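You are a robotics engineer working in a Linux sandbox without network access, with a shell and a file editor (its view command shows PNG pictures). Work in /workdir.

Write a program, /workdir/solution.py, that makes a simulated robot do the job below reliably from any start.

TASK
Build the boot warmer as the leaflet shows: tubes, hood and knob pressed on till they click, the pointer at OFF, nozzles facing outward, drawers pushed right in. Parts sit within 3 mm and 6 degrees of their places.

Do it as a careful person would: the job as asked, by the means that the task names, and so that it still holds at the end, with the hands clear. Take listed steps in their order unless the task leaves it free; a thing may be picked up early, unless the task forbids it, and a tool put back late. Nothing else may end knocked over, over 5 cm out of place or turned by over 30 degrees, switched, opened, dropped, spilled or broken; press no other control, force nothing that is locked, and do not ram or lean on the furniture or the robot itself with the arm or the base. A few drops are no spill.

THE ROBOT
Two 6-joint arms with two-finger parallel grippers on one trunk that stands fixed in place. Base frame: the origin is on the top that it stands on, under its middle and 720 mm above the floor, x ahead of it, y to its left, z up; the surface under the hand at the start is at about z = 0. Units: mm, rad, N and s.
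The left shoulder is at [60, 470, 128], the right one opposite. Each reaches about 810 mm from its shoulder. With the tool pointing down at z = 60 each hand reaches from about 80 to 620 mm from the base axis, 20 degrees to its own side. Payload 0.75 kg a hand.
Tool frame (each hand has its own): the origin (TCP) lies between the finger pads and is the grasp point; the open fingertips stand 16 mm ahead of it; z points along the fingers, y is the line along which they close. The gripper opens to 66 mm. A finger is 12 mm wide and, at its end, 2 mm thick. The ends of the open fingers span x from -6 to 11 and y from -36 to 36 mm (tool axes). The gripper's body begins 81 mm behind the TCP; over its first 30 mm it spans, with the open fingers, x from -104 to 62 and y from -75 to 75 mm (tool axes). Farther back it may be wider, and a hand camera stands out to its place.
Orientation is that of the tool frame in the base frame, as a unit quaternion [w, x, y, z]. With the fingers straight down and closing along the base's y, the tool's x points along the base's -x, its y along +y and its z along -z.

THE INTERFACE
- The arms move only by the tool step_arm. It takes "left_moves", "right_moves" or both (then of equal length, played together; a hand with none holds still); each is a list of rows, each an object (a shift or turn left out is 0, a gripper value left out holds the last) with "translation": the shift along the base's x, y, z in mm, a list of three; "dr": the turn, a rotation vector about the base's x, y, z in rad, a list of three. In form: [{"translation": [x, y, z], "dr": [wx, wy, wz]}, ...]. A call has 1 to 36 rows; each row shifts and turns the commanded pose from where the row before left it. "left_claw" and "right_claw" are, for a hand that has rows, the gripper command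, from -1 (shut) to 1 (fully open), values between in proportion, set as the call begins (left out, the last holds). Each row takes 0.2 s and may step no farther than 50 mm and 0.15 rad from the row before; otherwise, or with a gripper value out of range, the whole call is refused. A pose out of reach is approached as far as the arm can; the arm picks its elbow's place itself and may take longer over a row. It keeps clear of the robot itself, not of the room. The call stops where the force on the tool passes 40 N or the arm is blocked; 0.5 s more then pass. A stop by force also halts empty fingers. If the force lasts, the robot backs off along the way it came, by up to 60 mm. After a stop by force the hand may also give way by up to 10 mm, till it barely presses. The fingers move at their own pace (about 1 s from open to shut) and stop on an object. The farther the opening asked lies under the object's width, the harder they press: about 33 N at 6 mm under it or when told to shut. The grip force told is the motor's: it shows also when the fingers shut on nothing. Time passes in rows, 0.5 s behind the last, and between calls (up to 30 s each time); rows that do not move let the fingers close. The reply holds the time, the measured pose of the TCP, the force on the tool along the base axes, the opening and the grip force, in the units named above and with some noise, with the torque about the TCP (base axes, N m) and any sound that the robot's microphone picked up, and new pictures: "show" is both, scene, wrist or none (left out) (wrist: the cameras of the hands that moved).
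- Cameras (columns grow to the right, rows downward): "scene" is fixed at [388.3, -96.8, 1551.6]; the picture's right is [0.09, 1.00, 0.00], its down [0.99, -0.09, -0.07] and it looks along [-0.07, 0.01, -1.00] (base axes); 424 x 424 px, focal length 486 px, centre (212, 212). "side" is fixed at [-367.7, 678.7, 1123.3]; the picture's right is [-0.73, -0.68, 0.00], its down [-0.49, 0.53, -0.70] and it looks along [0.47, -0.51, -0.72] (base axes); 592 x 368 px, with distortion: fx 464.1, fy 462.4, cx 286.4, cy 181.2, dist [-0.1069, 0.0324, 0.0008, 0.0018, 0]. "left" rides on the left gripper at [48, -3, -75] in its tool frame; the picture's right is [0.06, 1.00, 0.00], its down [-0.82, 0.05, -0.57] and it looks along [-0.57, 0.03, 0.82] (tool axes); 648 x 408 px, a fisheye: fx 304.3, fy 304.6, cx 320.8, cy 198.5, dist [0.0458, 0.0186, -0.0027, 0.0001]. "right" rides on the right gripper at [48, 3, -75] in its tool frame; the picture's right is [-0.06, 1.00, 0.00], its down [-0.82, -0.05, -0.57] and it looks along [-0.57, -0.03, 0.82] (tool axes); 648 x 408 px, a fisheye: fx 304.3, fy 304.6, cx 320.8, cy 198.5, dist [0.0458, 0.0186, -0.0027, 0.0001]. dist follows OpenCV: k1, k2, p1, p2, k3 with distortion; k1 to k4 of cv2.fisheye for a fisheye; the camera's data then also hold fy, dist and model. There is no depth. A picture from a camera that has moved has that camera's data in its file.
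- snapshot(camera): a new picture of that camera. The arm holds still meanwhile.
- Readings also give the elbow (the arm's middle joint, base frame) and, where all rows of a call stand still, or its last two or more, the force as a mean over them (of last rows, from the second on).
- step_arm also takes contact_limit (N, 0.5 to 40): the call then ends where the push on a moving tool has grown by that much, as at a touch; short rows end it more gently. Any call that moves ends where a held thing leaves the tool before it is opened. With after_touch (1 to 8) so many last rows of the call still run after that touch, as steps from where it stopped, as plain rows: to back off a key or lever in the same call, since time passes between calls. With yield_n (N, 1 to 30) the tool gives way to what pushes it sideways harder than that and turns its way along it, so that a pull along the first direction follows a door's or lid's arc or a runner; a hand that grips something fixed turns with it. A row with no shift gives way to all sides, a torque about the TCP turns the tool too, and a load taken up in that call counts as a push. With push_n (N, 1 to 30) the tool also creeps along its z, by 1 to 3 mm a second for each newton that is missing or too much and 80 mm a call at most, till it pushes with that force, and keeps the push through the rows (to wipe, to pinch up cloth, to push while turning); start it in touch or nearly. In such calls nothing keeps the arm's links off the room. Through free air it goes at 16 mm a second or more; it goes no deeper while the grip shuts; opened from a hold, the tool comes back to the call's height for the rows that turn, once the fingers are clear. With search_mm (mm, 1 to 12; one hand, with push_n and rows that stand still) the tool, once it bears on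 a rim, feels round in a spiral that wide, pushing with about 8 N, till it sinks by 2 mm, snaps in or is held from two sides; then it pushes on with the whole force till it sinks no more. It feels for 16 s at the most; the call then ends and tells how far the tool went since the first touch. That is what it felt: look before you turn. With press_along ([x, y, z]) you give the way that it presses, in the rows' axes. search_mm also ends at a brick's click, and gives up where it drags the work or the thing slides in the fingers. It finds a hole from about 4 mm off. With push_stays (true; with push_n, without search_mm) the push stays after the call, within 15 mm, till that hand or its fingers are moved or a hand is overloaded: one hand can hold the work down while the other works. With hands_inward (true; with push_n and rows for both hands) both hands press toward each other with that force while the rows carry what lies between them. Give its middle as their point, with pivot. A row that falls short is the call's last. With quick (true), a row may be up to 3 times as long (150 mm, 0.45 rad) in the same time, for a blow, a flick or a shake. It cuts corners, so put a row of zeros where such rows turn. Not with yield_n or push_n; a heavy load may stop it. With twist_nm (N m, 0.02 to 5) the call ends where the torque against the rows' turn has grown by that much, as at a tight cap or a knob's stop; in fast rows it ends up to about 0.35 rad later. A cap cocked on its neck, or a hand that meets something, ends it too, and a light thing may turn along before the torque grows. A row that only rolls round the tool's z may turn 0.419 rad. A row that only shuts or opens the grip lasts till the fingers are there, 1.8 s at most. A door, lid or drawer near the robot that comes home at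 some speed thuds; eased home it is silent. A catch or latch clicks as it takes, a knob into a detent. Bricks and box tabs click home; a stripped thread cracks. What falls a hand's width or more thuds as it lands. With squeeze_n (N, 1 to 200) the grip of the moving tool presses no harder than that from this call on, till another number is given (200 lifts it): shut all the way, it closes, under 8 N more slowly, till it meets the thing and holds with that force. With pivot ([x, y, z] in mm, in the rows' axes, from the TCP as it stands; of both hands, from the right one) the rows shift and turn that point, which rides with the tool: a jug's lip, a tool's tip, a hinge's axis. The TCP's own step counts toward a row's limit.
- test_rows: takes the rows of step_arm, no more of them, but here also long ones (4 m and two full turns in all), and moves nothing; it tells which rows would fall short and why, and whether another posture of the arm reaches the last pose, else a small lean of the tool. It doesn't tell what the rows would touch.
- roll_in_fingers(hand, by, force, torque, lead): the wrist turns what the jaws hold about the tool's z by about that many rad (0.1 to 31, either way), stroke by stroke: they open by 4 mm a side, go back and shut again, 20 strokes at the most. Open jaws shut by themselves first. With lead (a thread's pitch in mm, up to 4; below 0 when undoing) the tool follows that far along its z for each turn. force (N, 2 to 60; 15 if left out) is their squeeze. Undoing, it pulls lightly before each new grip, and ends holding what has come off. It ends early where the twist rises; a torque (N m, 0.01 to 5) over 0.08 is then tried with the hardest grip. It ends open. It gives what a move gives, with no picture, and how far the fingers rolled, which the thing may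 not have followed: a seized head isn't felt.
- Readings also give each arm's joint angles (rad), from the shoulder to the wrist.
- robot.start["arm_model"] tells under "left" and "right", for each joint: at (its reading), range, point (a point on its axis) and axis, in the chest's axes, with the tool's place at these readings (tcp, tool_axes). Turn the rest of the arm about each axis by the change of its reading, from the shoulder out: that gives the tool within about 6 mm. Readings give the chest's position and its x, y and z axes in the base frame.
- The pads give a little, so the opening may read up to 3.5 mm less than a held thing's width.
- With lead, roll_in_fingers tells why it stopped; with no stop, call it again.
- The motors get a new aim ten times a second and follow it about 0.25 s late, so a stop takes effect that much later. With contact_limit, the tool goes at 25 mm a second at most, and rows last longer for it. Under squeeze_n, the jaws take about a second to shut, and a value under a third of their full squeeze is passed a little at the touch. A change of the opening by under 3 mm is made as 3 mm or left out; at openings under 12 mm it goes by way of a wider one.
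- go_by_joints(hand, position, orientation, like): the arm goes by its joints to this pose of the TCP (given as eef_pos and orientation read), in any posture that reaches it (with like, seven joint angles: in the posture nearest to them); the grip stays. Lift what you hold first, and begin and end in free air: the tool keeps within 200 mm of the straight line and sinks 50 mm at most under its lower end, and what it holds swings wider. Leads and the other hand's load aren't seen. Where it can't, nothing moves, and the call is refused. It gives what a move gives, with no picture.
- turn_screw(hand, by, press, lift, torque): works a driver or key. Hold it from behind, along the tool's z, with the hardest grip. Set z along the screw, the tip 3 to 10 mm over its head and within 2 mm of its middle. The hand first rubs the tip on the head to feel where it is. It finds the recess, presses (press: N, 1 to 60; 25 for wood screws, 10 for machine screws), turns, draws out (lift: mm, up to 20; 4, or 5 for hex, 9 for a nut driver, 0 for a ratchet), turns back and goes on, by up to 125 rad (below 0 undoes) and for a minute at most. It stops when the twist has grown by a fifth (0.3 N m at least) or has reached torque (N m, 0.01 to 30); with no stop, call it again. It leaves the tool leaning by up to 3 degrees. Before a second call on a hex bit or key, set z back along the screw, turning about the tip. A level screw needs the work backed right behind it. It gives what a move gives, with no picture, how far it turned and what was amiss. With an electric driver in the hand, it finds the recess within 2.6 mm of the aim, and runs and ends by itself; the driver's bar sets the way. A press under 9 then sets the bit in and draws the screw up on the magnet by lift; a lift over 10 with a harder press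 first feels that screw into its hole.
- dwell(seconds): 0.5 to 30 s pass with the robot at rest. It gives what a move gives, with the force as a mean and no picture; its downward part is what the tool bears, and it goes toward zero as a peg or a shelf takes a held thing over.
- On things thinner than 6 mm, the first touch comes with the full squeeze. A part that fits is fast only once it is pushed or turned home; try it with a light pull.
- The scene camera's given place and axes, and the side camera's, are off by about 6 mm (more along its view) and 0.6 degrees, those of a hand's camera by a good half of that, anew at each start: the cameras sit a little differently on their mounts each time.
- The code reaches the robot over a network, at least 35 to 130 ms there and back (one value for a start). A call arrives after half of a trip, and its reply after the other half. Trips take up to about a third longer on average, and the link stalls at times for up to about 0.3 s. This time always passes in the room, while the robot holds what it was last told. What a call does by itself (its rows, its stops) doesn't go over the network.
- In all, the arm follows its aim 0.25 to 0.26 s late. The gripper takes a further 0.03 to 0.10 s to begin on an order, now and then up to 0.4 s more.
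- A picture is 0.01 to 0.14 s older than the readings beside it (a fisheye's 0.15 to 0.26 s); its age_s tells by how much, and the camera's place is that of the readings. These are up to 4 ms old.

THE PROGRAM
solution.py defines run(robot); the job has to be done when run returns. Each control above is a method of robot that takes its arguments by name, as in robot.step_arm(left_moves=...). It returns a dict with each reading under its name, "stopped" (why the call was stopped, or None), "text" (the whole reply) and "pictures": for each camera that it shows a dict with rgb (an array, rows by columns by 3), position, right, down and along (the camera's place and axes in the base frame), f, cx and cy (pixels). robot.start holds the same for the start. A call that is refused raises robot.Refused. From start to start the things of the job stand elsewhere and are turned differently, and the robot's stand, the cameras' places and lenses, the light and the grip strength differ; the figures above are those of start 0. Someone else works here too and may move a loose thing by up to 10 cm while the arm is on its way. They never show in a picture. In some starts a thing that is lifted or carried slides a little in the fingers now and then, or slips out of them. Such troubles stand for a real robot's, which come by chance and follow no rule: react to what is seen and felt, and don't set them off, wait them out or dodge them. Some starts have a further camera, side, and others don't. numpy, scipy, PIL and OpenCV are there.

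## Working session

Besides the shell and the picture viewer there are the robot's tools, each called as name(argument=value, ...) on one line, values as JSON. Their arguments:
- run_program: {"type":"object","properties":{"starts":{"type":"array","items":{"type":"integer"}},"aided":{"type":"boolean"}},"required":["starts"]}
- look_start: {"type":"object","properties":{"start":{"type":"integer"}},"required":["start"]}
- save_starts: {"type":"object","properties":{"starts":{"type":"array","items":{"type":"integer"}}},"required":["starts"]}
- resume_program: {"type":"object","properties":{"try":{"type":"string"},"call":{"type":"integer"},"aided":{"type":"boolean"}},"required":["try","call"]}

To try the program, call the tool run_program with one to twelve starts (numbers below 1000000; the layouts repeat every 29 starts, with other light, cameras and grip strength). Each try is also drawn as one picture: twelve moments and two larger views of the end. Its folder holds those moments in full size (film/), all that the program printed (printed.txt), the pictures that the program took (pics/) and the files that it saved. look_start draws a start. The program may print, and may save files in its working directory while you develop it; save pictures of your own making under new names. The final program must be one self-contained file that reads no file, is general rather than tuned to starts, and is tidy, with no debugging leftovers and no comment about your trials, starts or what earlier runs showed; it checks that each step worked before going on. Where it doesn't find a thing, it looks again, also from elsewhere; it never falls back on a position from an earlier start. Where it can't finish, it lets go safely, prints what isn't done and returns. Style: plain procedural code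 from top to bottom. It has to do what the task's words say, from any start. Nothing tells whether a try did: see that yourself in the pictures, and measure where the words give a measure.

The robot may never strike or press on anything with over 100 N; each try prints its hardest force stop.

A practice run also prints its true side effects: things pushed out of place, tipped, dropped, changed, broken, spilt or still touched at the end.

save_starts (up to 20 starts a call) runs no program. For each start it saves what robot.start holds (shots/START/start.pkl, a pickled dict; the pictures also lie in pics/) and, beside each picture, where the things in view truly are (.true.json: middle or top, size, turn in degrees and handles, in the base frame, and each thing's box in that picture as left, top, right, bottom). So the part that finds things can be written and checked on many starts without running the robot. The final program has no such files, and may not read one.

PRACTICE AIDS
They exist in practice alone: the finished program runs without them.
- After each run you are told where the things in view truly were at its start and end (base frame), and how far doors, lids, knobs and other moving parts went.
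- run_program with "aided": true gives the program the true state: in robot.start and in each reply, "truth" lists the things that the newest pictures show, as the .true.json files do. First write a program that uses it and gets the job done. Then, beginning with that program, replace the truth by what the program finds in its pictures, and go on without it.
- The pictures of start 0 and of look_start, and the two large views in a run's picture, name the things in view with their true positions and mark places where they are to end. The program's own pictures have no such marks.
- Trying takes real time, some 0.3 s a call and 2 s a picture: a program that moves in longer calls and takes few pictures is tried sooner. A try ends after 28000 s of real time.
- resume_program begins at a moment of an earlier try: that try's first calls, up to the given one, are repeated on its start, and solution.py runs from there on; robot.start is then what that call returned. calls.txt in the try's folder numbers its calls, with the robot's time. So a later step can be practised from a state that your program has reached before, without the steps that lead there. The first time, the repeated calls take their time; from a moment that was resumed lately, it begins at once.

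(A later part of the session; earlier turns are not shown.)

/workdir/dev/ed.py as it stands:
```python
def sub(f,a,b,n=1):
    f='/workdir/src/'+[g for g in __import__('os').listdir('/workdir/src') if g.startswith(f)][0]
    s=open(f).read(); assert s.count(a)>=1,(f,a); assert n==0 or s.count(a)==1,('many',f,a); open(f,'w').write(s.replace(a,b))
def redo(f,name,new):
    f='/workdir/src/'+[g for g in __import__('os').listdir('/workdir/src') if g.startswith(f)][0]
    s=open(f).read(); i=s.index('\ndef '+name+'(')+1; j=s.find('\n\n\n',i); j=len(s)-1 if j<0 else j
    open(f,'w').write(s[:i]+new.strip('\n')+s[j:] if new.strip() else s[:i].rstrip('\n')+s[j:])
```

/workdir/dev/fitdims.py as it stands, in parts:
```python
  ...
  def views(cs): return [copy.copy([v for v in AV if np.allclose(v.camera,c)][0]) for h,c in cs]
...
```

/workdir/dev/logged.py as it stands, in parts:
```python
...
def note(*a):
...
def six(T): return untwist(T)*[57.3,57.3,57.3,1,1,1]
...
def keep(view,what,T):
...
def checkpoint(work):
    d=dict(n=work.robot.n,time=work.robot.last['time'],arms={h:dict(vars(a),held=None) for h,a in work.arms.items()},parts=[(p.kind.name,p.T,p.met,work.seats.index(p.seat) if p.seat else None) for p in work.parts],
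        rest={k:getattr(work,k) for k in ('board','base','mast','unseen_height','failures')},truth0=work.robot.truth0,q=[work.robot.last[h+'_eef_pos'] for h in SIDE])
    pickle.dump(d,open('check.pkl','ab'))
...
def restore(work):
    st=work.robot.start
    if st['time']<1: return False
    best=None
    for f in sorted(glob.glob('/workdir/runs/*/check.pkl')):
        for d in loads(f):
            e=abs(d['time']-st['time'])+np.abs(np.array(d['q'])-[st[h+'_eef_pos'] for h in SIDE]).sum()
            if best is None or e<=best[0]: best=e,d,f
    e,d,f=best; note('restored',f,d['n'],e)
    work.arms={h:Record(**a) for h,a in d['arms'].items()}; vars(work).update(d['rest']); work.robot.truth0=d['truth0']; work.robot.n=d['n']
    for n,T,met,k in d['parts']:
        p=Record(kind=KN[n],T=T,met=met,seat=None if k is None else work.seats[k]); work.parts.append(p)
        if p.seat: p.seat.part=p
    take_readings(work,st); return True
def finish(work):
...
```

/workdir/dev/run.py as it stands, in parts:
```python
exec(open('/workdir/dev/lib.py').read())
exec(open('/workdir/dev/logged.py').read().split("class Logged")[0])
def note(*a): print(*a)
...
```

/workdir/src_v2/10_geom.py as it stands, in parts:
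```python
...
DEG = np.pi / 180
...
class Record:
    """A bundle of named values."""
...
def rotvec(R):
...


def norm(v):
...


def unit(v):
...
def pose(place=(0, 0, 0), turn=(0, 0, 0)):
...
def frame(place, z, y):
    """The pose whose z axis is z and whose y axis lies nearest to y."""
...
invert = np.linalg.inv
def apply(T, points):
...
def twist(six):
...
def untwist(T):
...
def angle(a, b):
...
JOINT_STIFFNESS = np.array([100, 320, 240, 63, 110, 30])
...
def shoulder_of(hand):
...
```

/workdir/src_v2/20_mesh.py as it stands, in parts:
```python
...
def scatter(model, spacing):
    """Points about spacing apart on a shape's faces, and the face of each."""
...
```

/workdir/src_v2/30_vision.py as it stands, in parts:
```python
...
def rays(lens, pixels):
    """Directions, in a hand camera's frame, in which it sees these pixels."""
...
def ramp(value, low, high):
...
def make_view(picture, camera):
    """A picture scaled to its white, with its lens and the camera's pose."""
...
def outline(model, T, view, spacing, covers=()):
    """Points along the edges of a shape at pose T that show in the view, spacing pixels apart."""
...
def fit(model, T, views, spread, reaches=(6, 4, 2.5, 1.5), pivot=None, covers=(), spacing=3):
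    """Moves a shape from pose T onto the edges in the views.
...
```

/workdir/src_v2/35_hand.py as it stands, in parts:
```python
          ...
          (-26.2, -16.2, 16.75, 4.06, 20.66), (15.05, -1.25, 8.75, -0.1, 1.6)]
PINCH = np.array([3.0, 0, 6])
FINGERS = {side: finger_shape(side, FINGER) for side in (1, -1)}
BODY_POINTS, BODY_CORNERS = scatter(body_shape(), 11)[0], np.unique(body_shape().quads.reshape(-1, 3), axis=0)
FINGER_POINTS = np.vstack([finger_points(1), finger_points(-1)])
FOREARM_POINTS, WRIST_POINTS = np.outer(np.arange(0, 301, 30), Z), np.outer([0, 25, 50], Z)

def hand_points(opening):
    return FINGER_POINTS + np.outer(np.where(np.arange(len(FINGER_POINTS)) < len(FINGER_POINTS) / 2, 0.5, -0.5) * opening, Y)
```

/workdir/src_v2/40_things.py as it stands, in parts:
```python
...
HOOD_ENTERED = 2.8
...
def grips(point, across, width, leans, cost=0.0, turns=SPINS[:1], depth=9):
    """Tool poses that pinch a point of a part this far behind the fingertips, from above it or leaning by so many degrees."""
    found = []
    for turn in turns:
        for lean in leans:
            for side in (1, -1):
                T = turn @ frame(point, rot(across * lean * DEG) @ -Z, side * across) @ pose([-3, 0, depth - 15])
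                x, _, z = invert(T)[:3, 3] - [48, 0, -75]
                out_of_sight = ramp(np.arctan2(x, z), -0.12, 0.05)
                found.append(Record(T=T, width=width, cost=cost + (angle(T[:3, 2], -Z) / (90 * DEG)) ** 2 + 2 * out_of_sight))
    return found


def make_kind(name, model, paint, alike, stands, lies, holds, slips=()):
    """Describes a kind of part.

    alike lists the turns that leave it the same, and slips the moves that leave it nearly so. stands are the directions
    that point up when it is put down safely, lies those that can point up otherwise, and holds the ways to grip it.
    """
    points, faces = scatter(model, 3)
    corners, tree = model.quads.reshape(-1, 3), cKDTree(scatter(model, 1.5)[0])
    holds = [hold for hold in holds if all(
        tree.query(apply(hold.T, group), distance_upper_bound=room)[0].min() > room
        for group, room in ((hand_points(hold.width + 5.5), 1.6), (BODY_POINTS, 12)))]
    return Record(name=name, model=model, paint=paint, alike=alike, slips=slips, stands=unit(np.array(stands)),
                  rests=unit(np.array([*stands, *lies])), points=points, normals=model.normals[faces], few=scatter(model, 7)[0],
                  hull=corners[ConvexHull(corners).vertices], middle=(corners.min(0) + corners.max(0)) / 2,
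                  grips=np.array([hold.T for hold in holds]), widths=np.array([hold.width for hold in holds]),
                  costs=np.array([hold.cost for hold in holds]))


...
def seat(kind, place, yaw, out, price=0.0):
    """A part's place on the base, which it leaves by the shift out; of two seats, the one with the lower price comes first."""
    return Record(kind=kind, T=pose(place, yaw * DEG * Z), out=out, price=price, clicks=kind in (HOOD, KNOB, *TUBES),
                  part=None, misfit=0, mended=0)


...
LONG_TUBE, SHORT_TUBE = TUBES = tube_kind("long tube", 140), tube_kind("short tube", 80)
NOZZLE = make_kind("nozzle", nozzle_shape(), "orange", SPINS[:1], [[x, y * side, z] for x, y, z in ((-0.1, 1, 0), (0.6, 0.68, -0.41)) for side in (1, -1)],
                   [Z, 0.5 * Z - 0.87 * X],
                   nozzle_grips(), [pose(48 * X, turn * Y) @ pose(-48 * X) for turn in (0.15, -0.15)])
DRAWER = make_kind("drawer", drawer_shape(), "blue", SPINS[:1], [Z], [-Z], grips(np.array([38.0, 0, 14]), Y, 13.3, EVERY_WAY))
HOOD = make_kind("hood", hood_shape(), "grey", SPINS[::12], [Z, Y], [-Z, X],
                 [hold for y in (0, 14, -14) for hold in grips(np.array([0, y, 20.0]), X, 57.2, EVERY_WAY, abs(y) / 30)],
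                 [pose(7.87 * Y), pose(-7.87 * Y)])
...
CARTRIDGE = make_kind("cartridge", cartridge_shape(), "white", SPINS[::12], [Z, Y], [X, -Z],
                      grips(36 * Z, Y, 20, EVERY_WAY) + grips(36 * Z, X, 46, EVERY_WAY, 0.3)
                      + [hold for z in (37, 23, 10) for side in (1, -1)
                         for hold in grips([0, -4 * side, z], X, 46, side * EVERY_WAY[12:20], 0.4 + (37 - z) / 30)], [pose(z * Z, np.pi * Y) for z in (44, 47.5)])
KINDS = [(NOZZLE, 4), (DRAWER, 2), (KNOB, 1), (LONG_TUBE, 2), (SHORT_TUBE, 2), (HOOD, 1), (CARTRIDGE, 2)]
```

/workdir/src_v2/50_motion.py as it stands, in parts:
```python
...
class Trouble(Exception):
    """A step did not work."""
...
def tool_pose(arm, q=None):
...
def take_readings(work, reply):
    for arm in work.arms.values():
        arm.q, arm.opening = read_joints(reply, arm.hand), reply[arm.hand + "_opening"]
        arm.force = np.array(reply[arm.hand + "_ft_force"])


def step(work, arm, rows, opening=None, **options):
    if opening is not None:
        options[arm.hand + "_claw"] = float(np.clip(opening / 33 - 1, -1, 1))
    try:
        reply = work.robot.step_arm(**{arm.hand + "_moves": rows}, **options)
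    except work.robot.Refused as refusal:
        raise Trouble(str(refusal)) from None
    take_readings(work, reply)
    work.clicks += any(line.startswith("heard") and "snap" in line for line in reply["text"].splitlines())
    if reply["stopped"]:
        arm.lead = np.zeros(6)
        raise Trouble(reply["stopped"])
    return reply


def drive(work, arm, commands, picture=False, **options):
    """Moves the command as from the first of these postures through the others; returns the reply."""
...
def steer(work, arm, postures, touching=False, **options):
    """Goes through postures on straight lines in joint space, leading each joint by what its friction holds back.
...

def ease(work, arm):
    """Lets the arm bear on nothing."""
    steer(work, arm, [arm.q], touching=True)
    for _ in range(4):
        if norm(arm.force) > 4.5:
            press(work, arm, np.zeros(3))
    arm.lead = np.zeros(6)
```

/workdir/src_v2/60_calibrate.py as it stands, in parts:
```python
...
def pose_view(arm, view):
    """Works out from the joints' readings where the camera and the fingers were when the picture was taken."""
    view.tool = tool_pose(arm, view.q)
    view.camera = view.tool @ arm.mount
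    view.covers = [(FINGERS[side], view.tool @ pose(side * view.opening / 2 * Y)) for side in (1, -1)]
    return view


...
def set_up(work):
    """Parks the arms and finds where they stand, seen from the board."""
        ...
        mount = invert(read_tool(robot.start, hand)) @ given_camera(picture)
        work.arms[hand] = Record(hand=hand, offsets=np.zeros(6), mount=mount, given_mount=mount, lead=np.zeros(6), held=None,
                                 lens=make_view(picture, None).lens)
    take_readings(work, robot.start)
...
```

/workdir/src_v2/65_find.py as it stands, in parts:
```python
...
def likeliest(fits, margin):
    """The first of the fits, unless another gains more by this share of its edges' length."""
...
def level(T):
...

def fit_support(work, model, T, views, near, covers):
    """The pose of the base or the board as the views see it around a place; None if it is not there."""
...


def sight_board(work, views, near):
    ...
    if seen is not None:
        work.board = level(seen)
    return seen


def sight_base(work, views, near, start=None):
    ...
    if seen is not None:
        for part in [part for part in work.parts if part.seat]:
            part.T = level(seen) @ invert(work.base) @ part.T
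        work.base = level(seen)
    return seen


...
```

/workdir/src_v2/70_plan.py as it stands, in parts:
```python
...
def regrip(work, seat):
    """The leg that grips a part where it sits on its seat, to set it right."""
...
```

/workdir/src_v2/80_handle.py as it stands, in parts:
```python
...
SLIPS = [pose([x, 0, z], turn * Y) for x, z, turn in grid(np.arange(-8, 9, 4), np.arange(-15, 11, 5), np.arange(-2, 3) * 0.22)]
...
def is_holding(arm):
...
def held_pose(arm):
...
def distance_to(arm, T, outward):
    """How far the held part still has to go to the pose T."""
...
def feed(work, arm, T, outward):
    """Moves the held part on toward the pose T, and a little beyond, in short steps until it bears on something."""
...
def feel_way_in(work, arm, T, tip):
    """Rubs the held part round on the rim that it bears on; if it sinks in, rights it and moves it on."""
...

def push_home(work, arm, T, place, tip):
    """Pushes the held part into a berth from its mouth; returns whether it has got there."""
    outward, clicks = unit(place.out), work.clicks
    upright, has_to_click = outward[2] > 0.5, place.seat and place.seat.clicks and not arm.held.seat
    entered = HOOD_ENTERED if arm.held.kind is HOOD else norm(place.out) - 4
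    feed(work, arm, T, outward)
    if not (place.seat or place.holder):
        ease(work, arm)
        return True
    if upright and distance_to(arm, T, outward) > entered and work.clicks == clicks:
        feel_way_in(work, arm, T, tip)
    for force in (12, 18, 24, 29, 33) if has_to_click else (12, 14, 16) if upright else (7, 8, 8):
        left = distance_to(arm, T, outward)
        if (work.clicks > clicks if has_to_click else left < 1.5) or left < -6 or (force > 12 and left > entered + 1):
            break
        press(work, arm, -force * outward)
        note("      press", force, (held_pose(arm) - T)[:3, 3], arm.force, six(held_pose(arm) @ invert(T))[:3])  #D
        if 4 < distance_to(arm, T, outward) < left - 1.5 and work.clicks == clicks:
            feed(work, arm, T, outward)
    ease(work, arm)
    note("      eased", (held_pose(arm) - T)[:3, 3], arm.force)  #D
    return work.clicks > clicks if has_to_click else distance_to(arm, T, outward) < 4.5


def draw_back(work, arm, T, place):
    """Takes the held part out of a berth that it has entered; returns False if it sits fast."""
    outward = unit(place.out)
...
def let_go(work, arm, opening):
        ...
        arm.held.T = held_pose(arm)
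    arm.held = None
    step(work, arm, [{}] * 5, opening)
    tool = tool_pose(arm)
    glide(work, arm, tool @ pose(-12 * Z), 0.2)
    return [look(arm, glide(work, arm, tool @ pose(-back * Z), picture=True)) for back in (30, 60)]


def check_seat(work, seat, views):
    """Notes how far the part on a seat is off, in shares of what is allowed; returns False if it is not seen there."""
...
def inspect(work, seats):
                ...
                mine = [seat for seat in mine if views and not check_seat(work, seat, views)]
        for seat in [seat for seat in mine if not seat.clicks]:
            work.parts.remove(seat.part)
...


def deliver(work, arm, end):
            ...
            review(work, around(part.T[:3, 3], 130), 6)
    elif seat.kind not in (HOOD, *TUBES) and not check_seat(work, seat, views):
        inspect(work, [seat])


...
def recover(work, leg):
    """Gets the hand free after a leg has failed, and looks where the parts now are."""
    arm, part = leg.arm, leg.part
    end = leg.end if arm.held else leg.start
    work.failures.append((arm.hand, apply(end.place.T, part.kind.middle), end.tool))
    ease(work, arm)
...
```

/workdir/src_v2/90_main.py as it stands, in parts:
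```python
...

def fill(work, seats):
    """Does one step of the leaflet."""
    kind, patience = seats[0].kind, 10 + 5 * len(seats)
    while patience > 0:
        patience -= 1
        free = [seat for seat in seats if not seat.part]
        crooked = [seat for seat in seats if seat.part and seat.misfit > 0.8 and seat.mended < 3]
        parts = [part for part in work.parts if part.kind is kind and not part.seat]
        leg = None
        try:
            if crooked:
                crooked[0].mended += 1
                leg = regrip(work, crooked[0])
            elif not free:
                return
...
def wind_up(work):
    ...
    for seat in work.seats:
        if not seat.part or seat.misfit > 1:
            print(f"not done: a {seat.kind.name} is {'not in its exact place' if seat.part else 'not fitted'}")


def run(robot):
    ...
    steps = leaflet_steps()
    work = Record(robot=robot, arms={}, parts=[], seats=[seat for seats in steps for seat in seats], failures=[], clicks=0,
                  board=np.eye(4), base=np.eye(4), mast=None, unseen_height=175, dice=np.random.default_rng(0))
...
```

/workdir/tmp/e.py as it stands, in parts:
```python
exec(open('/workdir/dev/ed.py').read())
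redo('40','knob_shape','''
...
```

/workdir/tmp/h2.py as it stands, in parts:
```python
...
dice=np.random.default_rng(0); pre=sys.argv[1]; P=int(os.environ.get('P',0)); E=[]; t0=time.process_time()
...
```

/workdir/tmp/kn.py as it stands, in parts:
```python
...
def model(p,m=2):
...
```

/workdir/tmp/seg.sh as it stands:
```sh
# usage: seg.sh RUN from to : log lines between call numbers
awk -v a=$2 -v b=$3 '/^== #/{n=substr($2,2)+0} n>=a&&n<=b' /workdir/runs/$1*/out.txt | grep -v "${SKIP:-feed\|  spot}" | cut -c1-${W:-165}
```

```bash
cd /workdir && cat > tmp/e1.py <<'E'
exec(open('/workdir/dev/ed.py').read())
# --- readings, sounds, ease
sub('50','''        arm.force = np.array(reply[arm.hand + "_ft_force"])
''','''        arm.force, arm.torque = np.array([reply[arm.hand + "_ft_force"], reply[arm.hand + "_torque"]]) @ arm.stand[:3, :3].T


def listen(work, arm, reply):
    """Notes when the part nearest to the hand is heard to snap onto its seat, or to pop off it."""
    heard = " ".join(line for line in reply["text"].splitlines() if line.startswith("heard"))
    if "snap" in heard or "pop" in heard:
        at = (invert(work.base) @ tool_pose(arm))[:2, 3]
        seat = min((seat for seat in work.seats if seat.clicks), key=lambda seat: norm(seat.T[:2, 3] - at))
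        seat.fast = heard.rfind("snap") > heard.rfind("pop")
''')
sub('50','''    work.clicks += any(line.startswith("heard") and "snap" in line for line in reply["text"].splitlines())
''','''    listen(work, arm, reply)
''')
redo('50','press','''
def give(work, arm, force, torque=np.zeros(3)):
    """Shifts the command by as much as the joints give under this load on the tool."""
    now = tool_pose(arm)
    slopes = np.array([np.r_[(T - now)[:3, 3], 1000 * rotvec(T[:3, :3] @ now[:3, :3].T)] for T in tool_pose(arm, arm.q + 1e-3 * np.eye(6))])
    drive(work, arm, [arm.q, arm.q + slopes @ np.r_[force, torque] / JOINT_STIFFNESS])
''')
redo('50','ease','''
def ease(work, arm):
    """Takes the load off the arm, in steps that do not overshoot."""
    steer(work, arm, [arm.q], touching=True)
    for _ in range(6):
        if norm(arm.force) > 4.5 or norm(arm.torque) > 0.3:
            give(work, arm, 0.7 * arm.force, 0.7 * arm.torque)
    arm.lead = np.zeros(6)
''')
sub('60','''lead=np.zeros(6), held=None,
                                 lens=make_view(picture, None).lens)''','''stand=shoulder_of(hand),
                                 lead=np.zeros(6), held=None, lens=make_view(picture, None).lens)''')
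sub('40','part=None, misfit=0, mended=0)','part=None, fast=False, misfit=0, mended=0)')
sub('90',' failures=[], clicks=0,',' failures=[],')
redo('80','push_home','''
def push_home(work, arm, T, place, tip):
    """Pushes the held part into a berth from its mouth; returns whether it has got there."""
    def is_home(within):
        return place.seat.fast if clicks else distance_to(arm, T, outward) < within

    outward, clicks = unit(place.out), place.seat and place.seat.clicks
    upright, entered = outward[2] > 0.5, HOOD_ENTERED if arm.held.kind is HOOD else norm(place.out) - 4
    feed(work, arm, T, outward)
    if not (place.seat or place.holder):
        ease(work, arm)
        return True
    if upright and not is_home(0) and distance_to(arm, T, outward) > entered:
        feel_way_in(work, arm, T, tip)
    for force in (12, 18, 24, 29, 33) if clicks else (12, 14, 16) if upright else (7, 8, 8):
        left = distance_to(arm, T, outward)
        if is_home(1.5) or left < -6 or (force > 12 and left > entered + 1):
            break
        give(work, arm, arm.force - force * outward)
        note("      press", force, (held_pose(arm) - T)[:3, 3], arm.force, six(held_pose(arm) @ invert(T))[:3])  #D
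        if not is_home(0) and 4 < distance_to(arm, T, outward) < left - 1.5:
            feed(work, arm, T, outward)
    ease(work, arm)
    note("      eased", (held_pose(arm) - T)[:3, 3], arm.force, (10 * arm.torque).round())  #D
    return is_home(4.5)
''')
sub('80','''    arm.held = None
    step(work, arm, [{}] * 5, opening)
    tool = tool_pose(arm)
''','''    arm.held, tool = None, tool_pose(arm)
    step(work, arm, [{}] * 5, opening)
''')
sub('80','for seat in [seat for seat in mine if not seat.clicks]:','for seat in [seat for seat in mine if not seat.fast]:')
sub('80','''    elif seat.kind not in (HOOD, *TUBES) and not check_seat(work, seat, views):
''','''    elif seat.kind not in (HOOD, *TUBES) and (not check_seat(work, seat, views) or seat.misfit > 0.6):
''')
sub('80','''    arm, part = leg.arm, leg.part
    end = leg.end if arm.held else leg.start
''','''    arm, part, seat = leg.arm, leg.part, leg.end.place.seat
    end = leg.end if arm.held else leg.start
    if arm.held and seat and seat.fast:
        part.seat, seat.part = seat, part
''')
# --- supports
redo('65','fit_support','''
def fit_support(model, T, views, near, covers):
    """The pose of the base or the board as the views see it around a place; None if it is not there."""
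    fits = [fit(model, T, views, [0.006] * 3 + [3] * 3, (*wide, 5, 3, 2, 1.5), pose(near), covers) for wide in ((), (12, 8))]
    lying = [found for found in fits if norm(found.moved[:2]) < 1.2 * DEG and abs(found.moved[5]) < 3.5]
    found = likeliest(lying or fits, 0.03)
    note("   support %.2f" % found.met, found.length, found.moved * [57, 57, 57, 1, 1, 1], len(lying))  #D
    keep(views[-1], model, found.T)  #D
    if found.length > 300 and found.met < 0.3:
        return None
    return found.T if lying and found.length > 300 else T


def follow(known, seen):
    """The new record of a support's pose; a change within the doubt of one sighting is taken up only in part."""
    change = untwist(invert(known) @ level(seen))
    return known @ twist(change * (1 if norm(change * [0, 0, 140, 1, 1, 0]) > 3.5 else 0.3))
''')
sub('65','fit_support(work, ','fit_support(',0)
sub('65','work.board = level(seen)','work.board = follow(work.board, seen)')
sub('65','''        for part in [part for part in work.parts if part.seat]:
            part.T = level(seen) @ invert(work.base) @ part.T
        work.base = level(seen)
''','''        before, work.base = work.base, follow(work.base, seen)
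        for part in [part for part in work.parts if part.seat]:
            part.T = work.base @ invert(before) @ part.T
''')
# --- mending
sub('90','''        free = [seat for seat in seats if not seat.part]
        crooked = [seat for seat in seats if seat.part and seat.misfit > 0.8 and seat.mended < 3]
        parts = [part for part in work.parts if part.kind is kind and not part.seat]
        leg = None
        try:
            if crooked:
                crooked[0].mended += 1
                leg = regrip(work, crooked[0])
''','''        crooked = next((seat for seat in seats if seat.part and not is_sound(seat, 0.7) and seat.mended < 3), None)
        if crooked:
            note("   crooked", kind.name, crooked.misfit, crooked.fast, "MEND")  #D
            crooked.mended += 1
            if kind in (CARTRIDGE, NOZZLE):
                crooked.part.seat = crooked.part = crooked = None
        free = [seat for seat in seats if not seat.part]
        parts = [part for part in work.parts if part.kind is kind and not part.seat]
        leg = None
        try:
            if crooked:
                leg = regrip(work, crooked)
''')
sub('90','''def fill(work, seats):
    """Does one step of the leaflet."""
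''','''def is_sound(seat, allowed):
    return seat.misfit <= allowed and seat.fast == seat.clicks


def fill(work, seats):
    """Does one step of the leaflet. A part that sits badly is set right on its seat or, if it sits loosely, put in anew."""
''')
sub('90','''        if not seat.part or seat.misfit > 1:
''','''        if not (seat.part and is_sound(seat, 1)):
''')
sub('90',"'not in its exact place' if","'not quite home' if")
# --- grip rating
sub('35','''PINCH = np.array([3.0, 0, 6])
''','''PINCH = np.array([3.0, 0, 6])
HAND_CAMERA = frame([48, 0, -75], np.array([-0.57, 0, 0.82]), -X)
HAND_LENS = dict(f=304, fy=304, cx=321, cy=199, dist=[0.046, 0.019, -0.003, 0], model="fisheye")
''')
sub('35','''def hand_points(opening):''','''def finger_covers(tool, opening):
    return [(FINGERS[side], tool @ pose(side * opening / 2 * Y)) for side in (1, -1)]


def hand_points(opening):''')
sub('60','''    view.covers = [(FINGERS[side], view.tool @ pose(side * view.opening / 2 * Y)) for side in (1, -1)]
''','''    view.covers = finger_covers(view.tool, view.opening)
''')
sub('40','''                x, _, z = invert(T)[:3, 3] - [48, 0, -75]
                out_of_sight = ramp(np.arctan2(x, z), -0.12, 0.05)
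                found.append(Record(T=T, width=width, cost=cost + (angle(T[:3, 2], -Z) / (90 * DEG)) ** 2 + 2 * out_of_sight))
    return found
''','''                found.append(Record(T=T, width=width, cost=cost + (angle(T[:3, 2], -Z) / (90 * DEG)) ** 2))
    return found


def blindness(model, hold):
    """The cost of a grip in which the hand's camera cannot well tell where the part's foot is."""
    view = Record(colour=np.zeros((408, 648)), lens=HAND_LENS, camera=HAND_CAMERA, covers=finger_covers(np.eye(4), hold.width))
    T, eye = invert(hold.T), HAND_CAMERA[:3, 3]
    line = outline(model, T, view, 8)
    rims = line.outer != line.inner
    points, pixels = apply(T, line.points[rims]), line.pixels[rims]
    planes = unit(np.cross(rays(HAND_LENS, pixels), rays(HAND_LENS, pixels + line.tangent[rims]))) @ HAND_CAMERA[:3, :3].T
    slopes, far = np.hstack([np.cross(points - PINCH, planes), planes]), norm(points - eye)
    weights = 0.27 * np.minimum(far / 80, 1) / (0.09 + (far / HAND_LENS["f"]) ** 2)
    doubt = invert(slopes.T * weights @ slopes + np.diag(1 / np.square([0.08, 0.1, 0.08, 3, 1, 3])))
    lever = np.hstack([np.cross(np.eye(3), T[:3, 3] - PINCH).T, np.eye(3)])
    x, _, z = T[:3, 3] - eye
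    return (1.2 * ramp(np.sqrt(np.trace(lever @ doubt @ lever.T)), 0.8, 2.2) + 2 * ramp(np.arctan2(x, z), -0.12, 0.05)
            + 2 * ramp(norm(apply(T, model.quads.reshape(-1, 3)) - eye).min(), 50, 25))
''')
sub('40','costs=np.array([hold.cost for hold in holds]))','costs=np.array([hold.cost + blindness(model, hold) for hold in holds]))')
s=open('/workdir/dev/logged.py').read()
s=s.replace("truth0=work.robot.truth0,q=","seats=[(s.fast,s.misfit,s.mended) for s in work.seats],truth0=work.robot.truth0,q=")
s=s.replace("""        if p.seat: p.seat.part=p
    take_readings""","""        if p.seat: p.seat.part=p; p.seat.fast=p.seat.clicks
    for s,v in zip(work.seats,d.get('seats',[])): s.fast,s.misfit,s.mended=v
    take_readings""")
open('/workdir/dev/logged.py','w').write(s)
E
python3 tmp/e1.py && grep -n "press(\|clicks" src/*.py | cut -c1-150; export OMP_NUM_THREADS=1 OPENBLAS_NUM_THREADS=1; cat dev/lib.py | head -5; time python3 -c "
exec(open('/workdir/dev/run.py').read())
for k,n in KINDS: print(k.name,len(k.costs),np.percentile(k.costs,[0,10,50,90]))
print(NOZZLE.costs[[427,5,916,289,797]],LONG_TUBE.costs[[66,64,102]],DRAWER.costs)
print(HAND_CAMERA)
"
```

```text
src/40_things.py:143:    return Record(kind=kind, T=pose(place, yaw * DEG * Z), out=out, price=price, clicks=kind in (HOOD, KNOB, *TUBES),
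src/50_motion.py:112:        seat = min((seat for seat in work.seats if seat.clicks), key=lambda seat: norm(seat.T[:2, 3] - at))
src/80_handle.py:125:    with suppress(Trouble):
src/80_handle.py:139:        return place.seat.fast if clicks else distance_to(arm, T, outward) < within
src/80_handle.py:141:    outward, clicks = unit(place.out), place.seat and place.seat.clicks
src/80_handle.py:149:    for force in (12, 18, 24, 29, 33) if clicks else (12, 14, 16) if upright else (7, 8, 8):
src/80_handle.py:241:    out = 0 if seat.clicks else off_seat[3:] @ seat.T[:3, :3].T @ unit(seat.out)
src/90_main.py:6:    return seat.misfit <= allowed and seat.fast == seat.clicks
src/90_main.py:40:            with suppress(Trouble):
src/90_main.py:54:        with suppress(Trouble):
import glob,pickle,time,sys,os
for f in sorted(glob.glob('/workdir/src/*.py')): exec(compile(open(f).read(),f,'exec'))
np.set_printoptions(precision=2,suppress=True,linewidth=200)
def draw(view,items,s=2,crop=None,at=None):
    im=np.clip(view.colour[...,::-1]**.8*220,0,255).astype(np.uint8); im=cv2.resize(im,None,fx=s,fy=s,interpolation=cv2.INTER_CUBIC)
nozzle 943 [0.  1.  1.8 3.2]
drawer 24 [0.1 0.3 1.  3.7]
knob 336 [0.1 0.1 0.5 0.9]
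long tube 140 [0.5 0.8 2.3 4.6]
short tube 76 [0.2 0.3 1.  3.5]
hood 144 [0.  0.4 1.4 3.4]
cartridge 192 [0.2 0.6 1.6 3.1]
[2.5 1.7 2.5 1.7 3.4] [2.3 1.7 2.9] [0.5 0.1 0.7 0.1 0.4 0.3 0.4 0.4 0.7 0.7 0.7 1.  1.  1.4 1.4 2.1 1.8 2.4 2.7 3.1 3.5 3.7 4.1 4.2]
[[  0.   -0.8  -0.6  48. ]
 [  1.   -0.    0.    0. ]
 [ -0.   -0.6   0.8 -75. ]
 [  0.    0.    0.    1. ]]
real	0m7.070s
user	0m6.942s
sys	0m0.100s
```

```bash
cd /workdir && cat > tmp/e1.py <<'E'
exec(open('/workdir/dev/ed.py').read())
sub('40','def blindness(model, hold):','def blindness(model, few, hold):')
sub('40','norm(apply(T, model.quads.reshape(-1, 3)) - eye).min()','norm(apply(T, few) - eye).min()')
sub('40','blindness(model, hold) for','blindness(model, few, hold) for')
sub('40','''    points, faces = scatter(model, 3)
''','''    (points, faces), few = scatter(model, 3), scatter(model, 7)[0]
''')
sub('40','few=scatter(model, 7)[0],','few=few,')
sub('90','''                crooked.part.seat = crooked.part = crooked = None
''','''                crooked.part.seat, crooked.part, crooked = None, None, None
''')
E
python3 tmp/e1.py; cat > tmp/x1.py <<'E'
def sight_held(work, arm, view):
    """Measures how the held part lies in the fingers; if it fits worse than before, tries the ways it may have slipped."""
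    def from_pose(start, reaches, spacing=3):
        found = fit(part.kind.model, start, [view], [0.02, 0.04, 0.02, 1, 0.6, 1], reaches, pinch, spacing=spacing)
        found.gain -= PEN * (found.length + 200) * apart(found.T, T)
        return found

    def apart(a, b):
        return norm(apply(a, part.kind.hull) - apply(b, part.kind.hull)).mean()

    def refined(slipped):
        rough, starts = [from_pose(start, (16, 10, 5), 9) for start in slipped], []
        for tried in sorted(rough, key=lambda tried: -tried.gain):
            if len(starts) < 8 and all(apart(tried.T, start) > 1.2 for start in starts):
                starts.append(tried.T)
        return [from_pose(start, fine) for start in starts]

    if not is_holding(arm):
        raise Trouble("it has slipped out")
    part, pinch, fine = arm.held, view.tool @ pose(PINCH), (5, 3.5, 2.5, 2)
    T = view.tool @ part.in_hand
    found = likeliest([from_pose(T, fine), from_pose(T, (14, 9, *fine))], 0.02)
    if not 0 < 0.9 * part.met_in_hand < found.met or norm(found.moved * [30, 30, 30, 1, 1, 1]) > 1.5:
        centred = pose(-PINCH - Y * apply(part.in_hand, part.pinched)[1]) @ part.in_hand
        found = likeliest([found, *refined([pinch @ slip @ centred for slip in SLIPS])], MARG)
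        if SECOND:
            jolts = work.dice.normal(size=(SECOND, 6)) * [0.1, 0.08, 0.1, 2, 1, 2] * ([1] * 6 if part.kind is NOZZLE else [0.3, 1, 0.3, 1, 1, 1])
            found = likeliest([found, *refined([pinch @ twist(jolt) @ invert(pinch) @ found.T for jolt in jolts])], MARG)
    if found.met > max(0.25, 0.65 * part.met_in_hand):
        part.in_hand, part.met_in_hand = invert(view.tool) @ found.T, found.met
    part.T = view.tool @ part.in_hand
PEN=float(os.environ.get('PEN',.005)); MARG=float(os.environ.get('MARG',.03)); SECOND=int(os.environ.get('SECOND',40))
E
export OMP_NUM_THREADS=1 OPENBLAS_NUM_THREADS=1; R="019_start29 019_start30 019_start31 019_start32 019_start33 019_start34"
(X=tmp/x1.py python3 tmp/h2.py all $R > tmp/o1.txt 2>&1 &  P=1 X=tmp/x1.py python3 tmp/h2.py all $R > tmp/o2.txt 2>&1; wait); cat tmp/o1.txt; echo; cat tmp/o2.txt
```

```text
31 636 nozzle g 427 0 met 0.64 err 3.8 tilt 2 yaw 6
31 638 nozzle g 427 1 met 0.69 err 3.5 tilt 4 yaw -3
32 159 drawer g 2 1 met 0.67 err 3.9 tilt 1 yaw 0
32 613 nozzle g 916 0 met 0.42 err 18.9 tilt -8 yaw -1
32 615 nozzle g 916 1 met 0.43 err 22.1 tilt -13 yaw 55
32 669 nozzle g 6 0 met 0.66 err 4.3 tilt 10 yaw -1
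32 694 nozzle g 6 0 met 0.64 err 4.3 tilt 11 yaw -1
33 57 drawer g 2 0 met 0.62 err 3.6 tilt 1 yaw 0
34 405 long t g 66 0 met 0.39 err 17.3 tilt -1 yaw 0
34 407 long t g 66 1 met 0.39 err 17.9 tilt 1 yaw 0
214 mean [1.49, 0.85, 0.64] cpu 398

29 325 long t g 64 1 met 0.33 err 5.3 tilt 5 yaw 0
30 370 long t g 102 1 met 0.48 err 14.7 tilt 5 yaw 0
31 126 cartri g 22 1 met 0.62 err 3.1 tilt 4 yaw -1
31 565 nozzle g 289 1 met 0.45 err 3.9 tilt 7 yaw -6
31 636 nozzle g 427 0 met 0.64 err 3.8 tilt 2 yaw 6
31 638 nozzle g 427 1 met 0.68 err 4.2 tilt 3 yaw 1
32 159 drawer g 2 1 met 0.68 err 4.1 tilt 1 yaw 0
32 613 nozzle g 916 0 met 0.42 err 18.9 tilt -8 yaw -1
32 615 nozzle g 916 1 met 0.40 err 24.9 tilt -11 yaw 57
32 669 nozzle g 6 0 met 0.66 err 4.3 tilt 10 yaw -1
32 694 nozzle g 6 0 met 0.64 err 4.3 tilt 11 yaw -1
33 57 drawer g 2 0 met 0.62 err 3.6 tilt 1 yaw 0
33 394 long t g 89 1 met 0.49 err 4.5 tilt -0 yaw 0
33 523 nozzle g 275 1 met 0.50 err 1.2 tilt 0 yaw 5
33 556 nozzle g 155 1 met 0.66 err 2.1 tilt 5 yaw 3
34 405 long t g 66 0 met 0.39 err 17.3 tilt -1 yaw 0
34 407 long t g 66 1 met 0.39 err 14.3 tilt 2 yaw 0
214 mean [1.64, 0.99, 0.75] cpu 552
```

```bash
cd /workdir && export OMP_NUM_THREADS=1 OPENBLAS_NUM_THREADS=1; sh tmp/seg.sh 019_start34 385 425 | cut -c1-170; sh tmp/seg.sh 019_start32 595 630 | cut -c1-170;  S=1.2 CROP=780 N=4 C=2 python3 tmp/k1.py 019_start34 long 400 408; cp tmp/a.png tmp/b.png; S=1.2 CROP=780 N=4 C=2 python3 tmp/k1.py 019_start32 nozzle 603 614
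```

```text
== #392 t=665 long tube left cost 0.4 grip 66 from [105.4 385.   89.5] to seat [43.2 94.6 79. ]
   seen 0.85 [-0.4 -0.1 -0.   0.  -0.1  1.4] err[ 0.4 -0.1  1.9] yaw -121/-90 tilt 0/0
   seen 0.69 [ 0.3 -1.5  0.1  2.1  0.3 -0.6] err[2.4 0.2 1.2] yaw -121/-90 tilt 2/0
   at [0.  0.1 0.3 0.9 0.5 0.6] [-0.4  0.   1.8]
   shut 31.0 31 [-0.5  0.5  2.2]
   held 0.39 96 [  1.5  -0.5  -1.3   6.9  -0.8 -15.7] open 31.0 err[ 0.5  4.5 16.6] yaw -119/-90 tilt 0/1
   held 0.22 212 [ -0.1  -0.7   0.    7.7   1.5 -16.8] open 31.0 err[ 2.  -7.8 35.2] yaw 90/120 tilt 4/3
   support 0.99 579 [ 0.1 -0.2 -0.  -0.6 -0.   0.6]
   held 0.10 467 [  0.7  -4.3  -1.6   2.3   2.1 -14. ] open 30.8 err[-0.3 -2.4 30.3] yaw 92/118 tilt 3/4
   support 0.89 900 [ 0.1 -0.2  0.  -0.3 -0.2  0.4]
!! TROUBLE #409 something is in the way
   held 0.92 742 [ -2.   -2.2  -0.1   3.3   3.6 -10.2] open 30.8 err[-4.5 -0.6 26.6] yaw 29/58 tilt 2/3
   support 0.66 534 [-0.2  0.1  0.3 -1.8  1.  -1.4]
   held 0.58 352 [0.6 0.7 0.2 0.8 1.  0.1] open 31.0 err[-5.3  1.8 25.8] yaw 30/59 tilt 2/0
   support 0.68 1146 [-0.5  0.1  0.1 -0.3  0.3 -2.5]
   held 0.37 125 [-1.1  1.3 -0.3  1.  -1.5 -4.7] open 31.0 err[-1.5 -2.3 31.3] yaw 75/103 tilt 1/1
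   support 0.83 297 [-0.1 -0.  -0.2  0.4  0.  -0.6]
   held 0.35 95 [-1.1  1.2 -0.3 -0.2 -0.4 -0.2] open 31.2 err[-3.  -1.5 25. ] yaw 76/105 tilt 2/2
   support 0.80 864 [-0.4  0.  -0.1  0.4  0.1 -0.8]
   held 0.44 208 [  1.4   1.1  -0.4   3.5  -1.2 -10.7] open 31.0 err[ 0.5 -4.4 36.1] yaw 121/148 tilt 2/1
   support 0.63 126 [-0.  -0.  -0.   0.5  0.2 -0.9]
   held 0.00 594 [-1.5 -7.9  1.8 -0.3 -2.3 -6.7] open 30.8 err[ 0.8 -3.  30.9] yaw 118/150 tilt 6/6
   support 0.26 129 [ 0.   0.   0.  -0.   0.1 -1.5]
   support 0.69 5586 [ 0.   0.   0.1  0.1 -0.1  0.6]
   support 0.57 4431 [ 0.  -0.1 -0.2 -1.   0.3 -0.1]
   again nozzle 0.72 1524 [ 0.5 -0.3 -0.1]
== #597 t=957 nozzle right cost 5.3 grip 916 from [ 156.9 -277.1   18.3] to seat [ 42.7 -95.1 219. ]
   seen 0.68 [-0.8  1.5 -0.2 -0.6 -0.2  0.3] err[-0.7 -0.3 -0.3] yaw -137/-137 tilt 93/94
   seen 0.59 [-0.1  0.  -0.1  0.2 -0.5  0.5] err[-0.5 -0.8  0.1] yaw -138/-137 tilt 93/94
   at [-0.2 -0.  -0.6 -0.2  0.5  0.9] [-4.2  1.4  1.9]
   shut 24.1 27.167939999999998 [-3.4 -0.2  0.4]
   held 0.28 84 [-8.1 43.1 -2.  -6.7 -0.5  8.9] open 23.9 err[-2.7  0.7 -1.1] yaw -133/-135 tilt 85/99
   held 0.30 82 [-0.5  0.8  0.1 -0.3  0.1  1. ] open 23.8 err[ 2.1  0.6 -3. ] yaw -89/-103 tilt 1/23
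   support 0.60 822 [ 0.  -0.   0.   0.7 -0.4  0.1]
   held 0.30 89 [-0.2  0.1  0.4 -0.3 -0.   0.7] open 23.8 err[ 1.8  1.3 -2.8] yaw -90/-105 tilt 0/22
   support 0.60 1347 [-0.2 -0.1 -0.  -0.5  1.  -1.1]
   mouth [0. 0.] [ 2.4 -1.3 22.5] [3.5 1.5 0.8]
      press 12 [ 3.3 -1.5 10.5] [ 0.5 -1.3  9.4] [ 1.4  0.8 -1. ]
      press 14 [ 6.3 -5.3  3.9] [-0.6 -3.2 13.1] [ 0.5  0.8 -1.6]
      press 16 [ 6.3 -5.3  3.5] [-1.2 -1.9 15. ] [ 0.7  1.  -1.7]
      eased [ 6.3 -5.3  3.5] [-2.2 -1.6  0.5]
   support 0.57 1374 [-0.1 -0.1  0.1 -0.6  0.3 -0.1]
   placed nozzle 0.57 [-18.9   6.6 -16.    1.6   3.1   8.7] err[ 0.2  0.3 -0.8] yaw -107/-107 tilt 20/21
```

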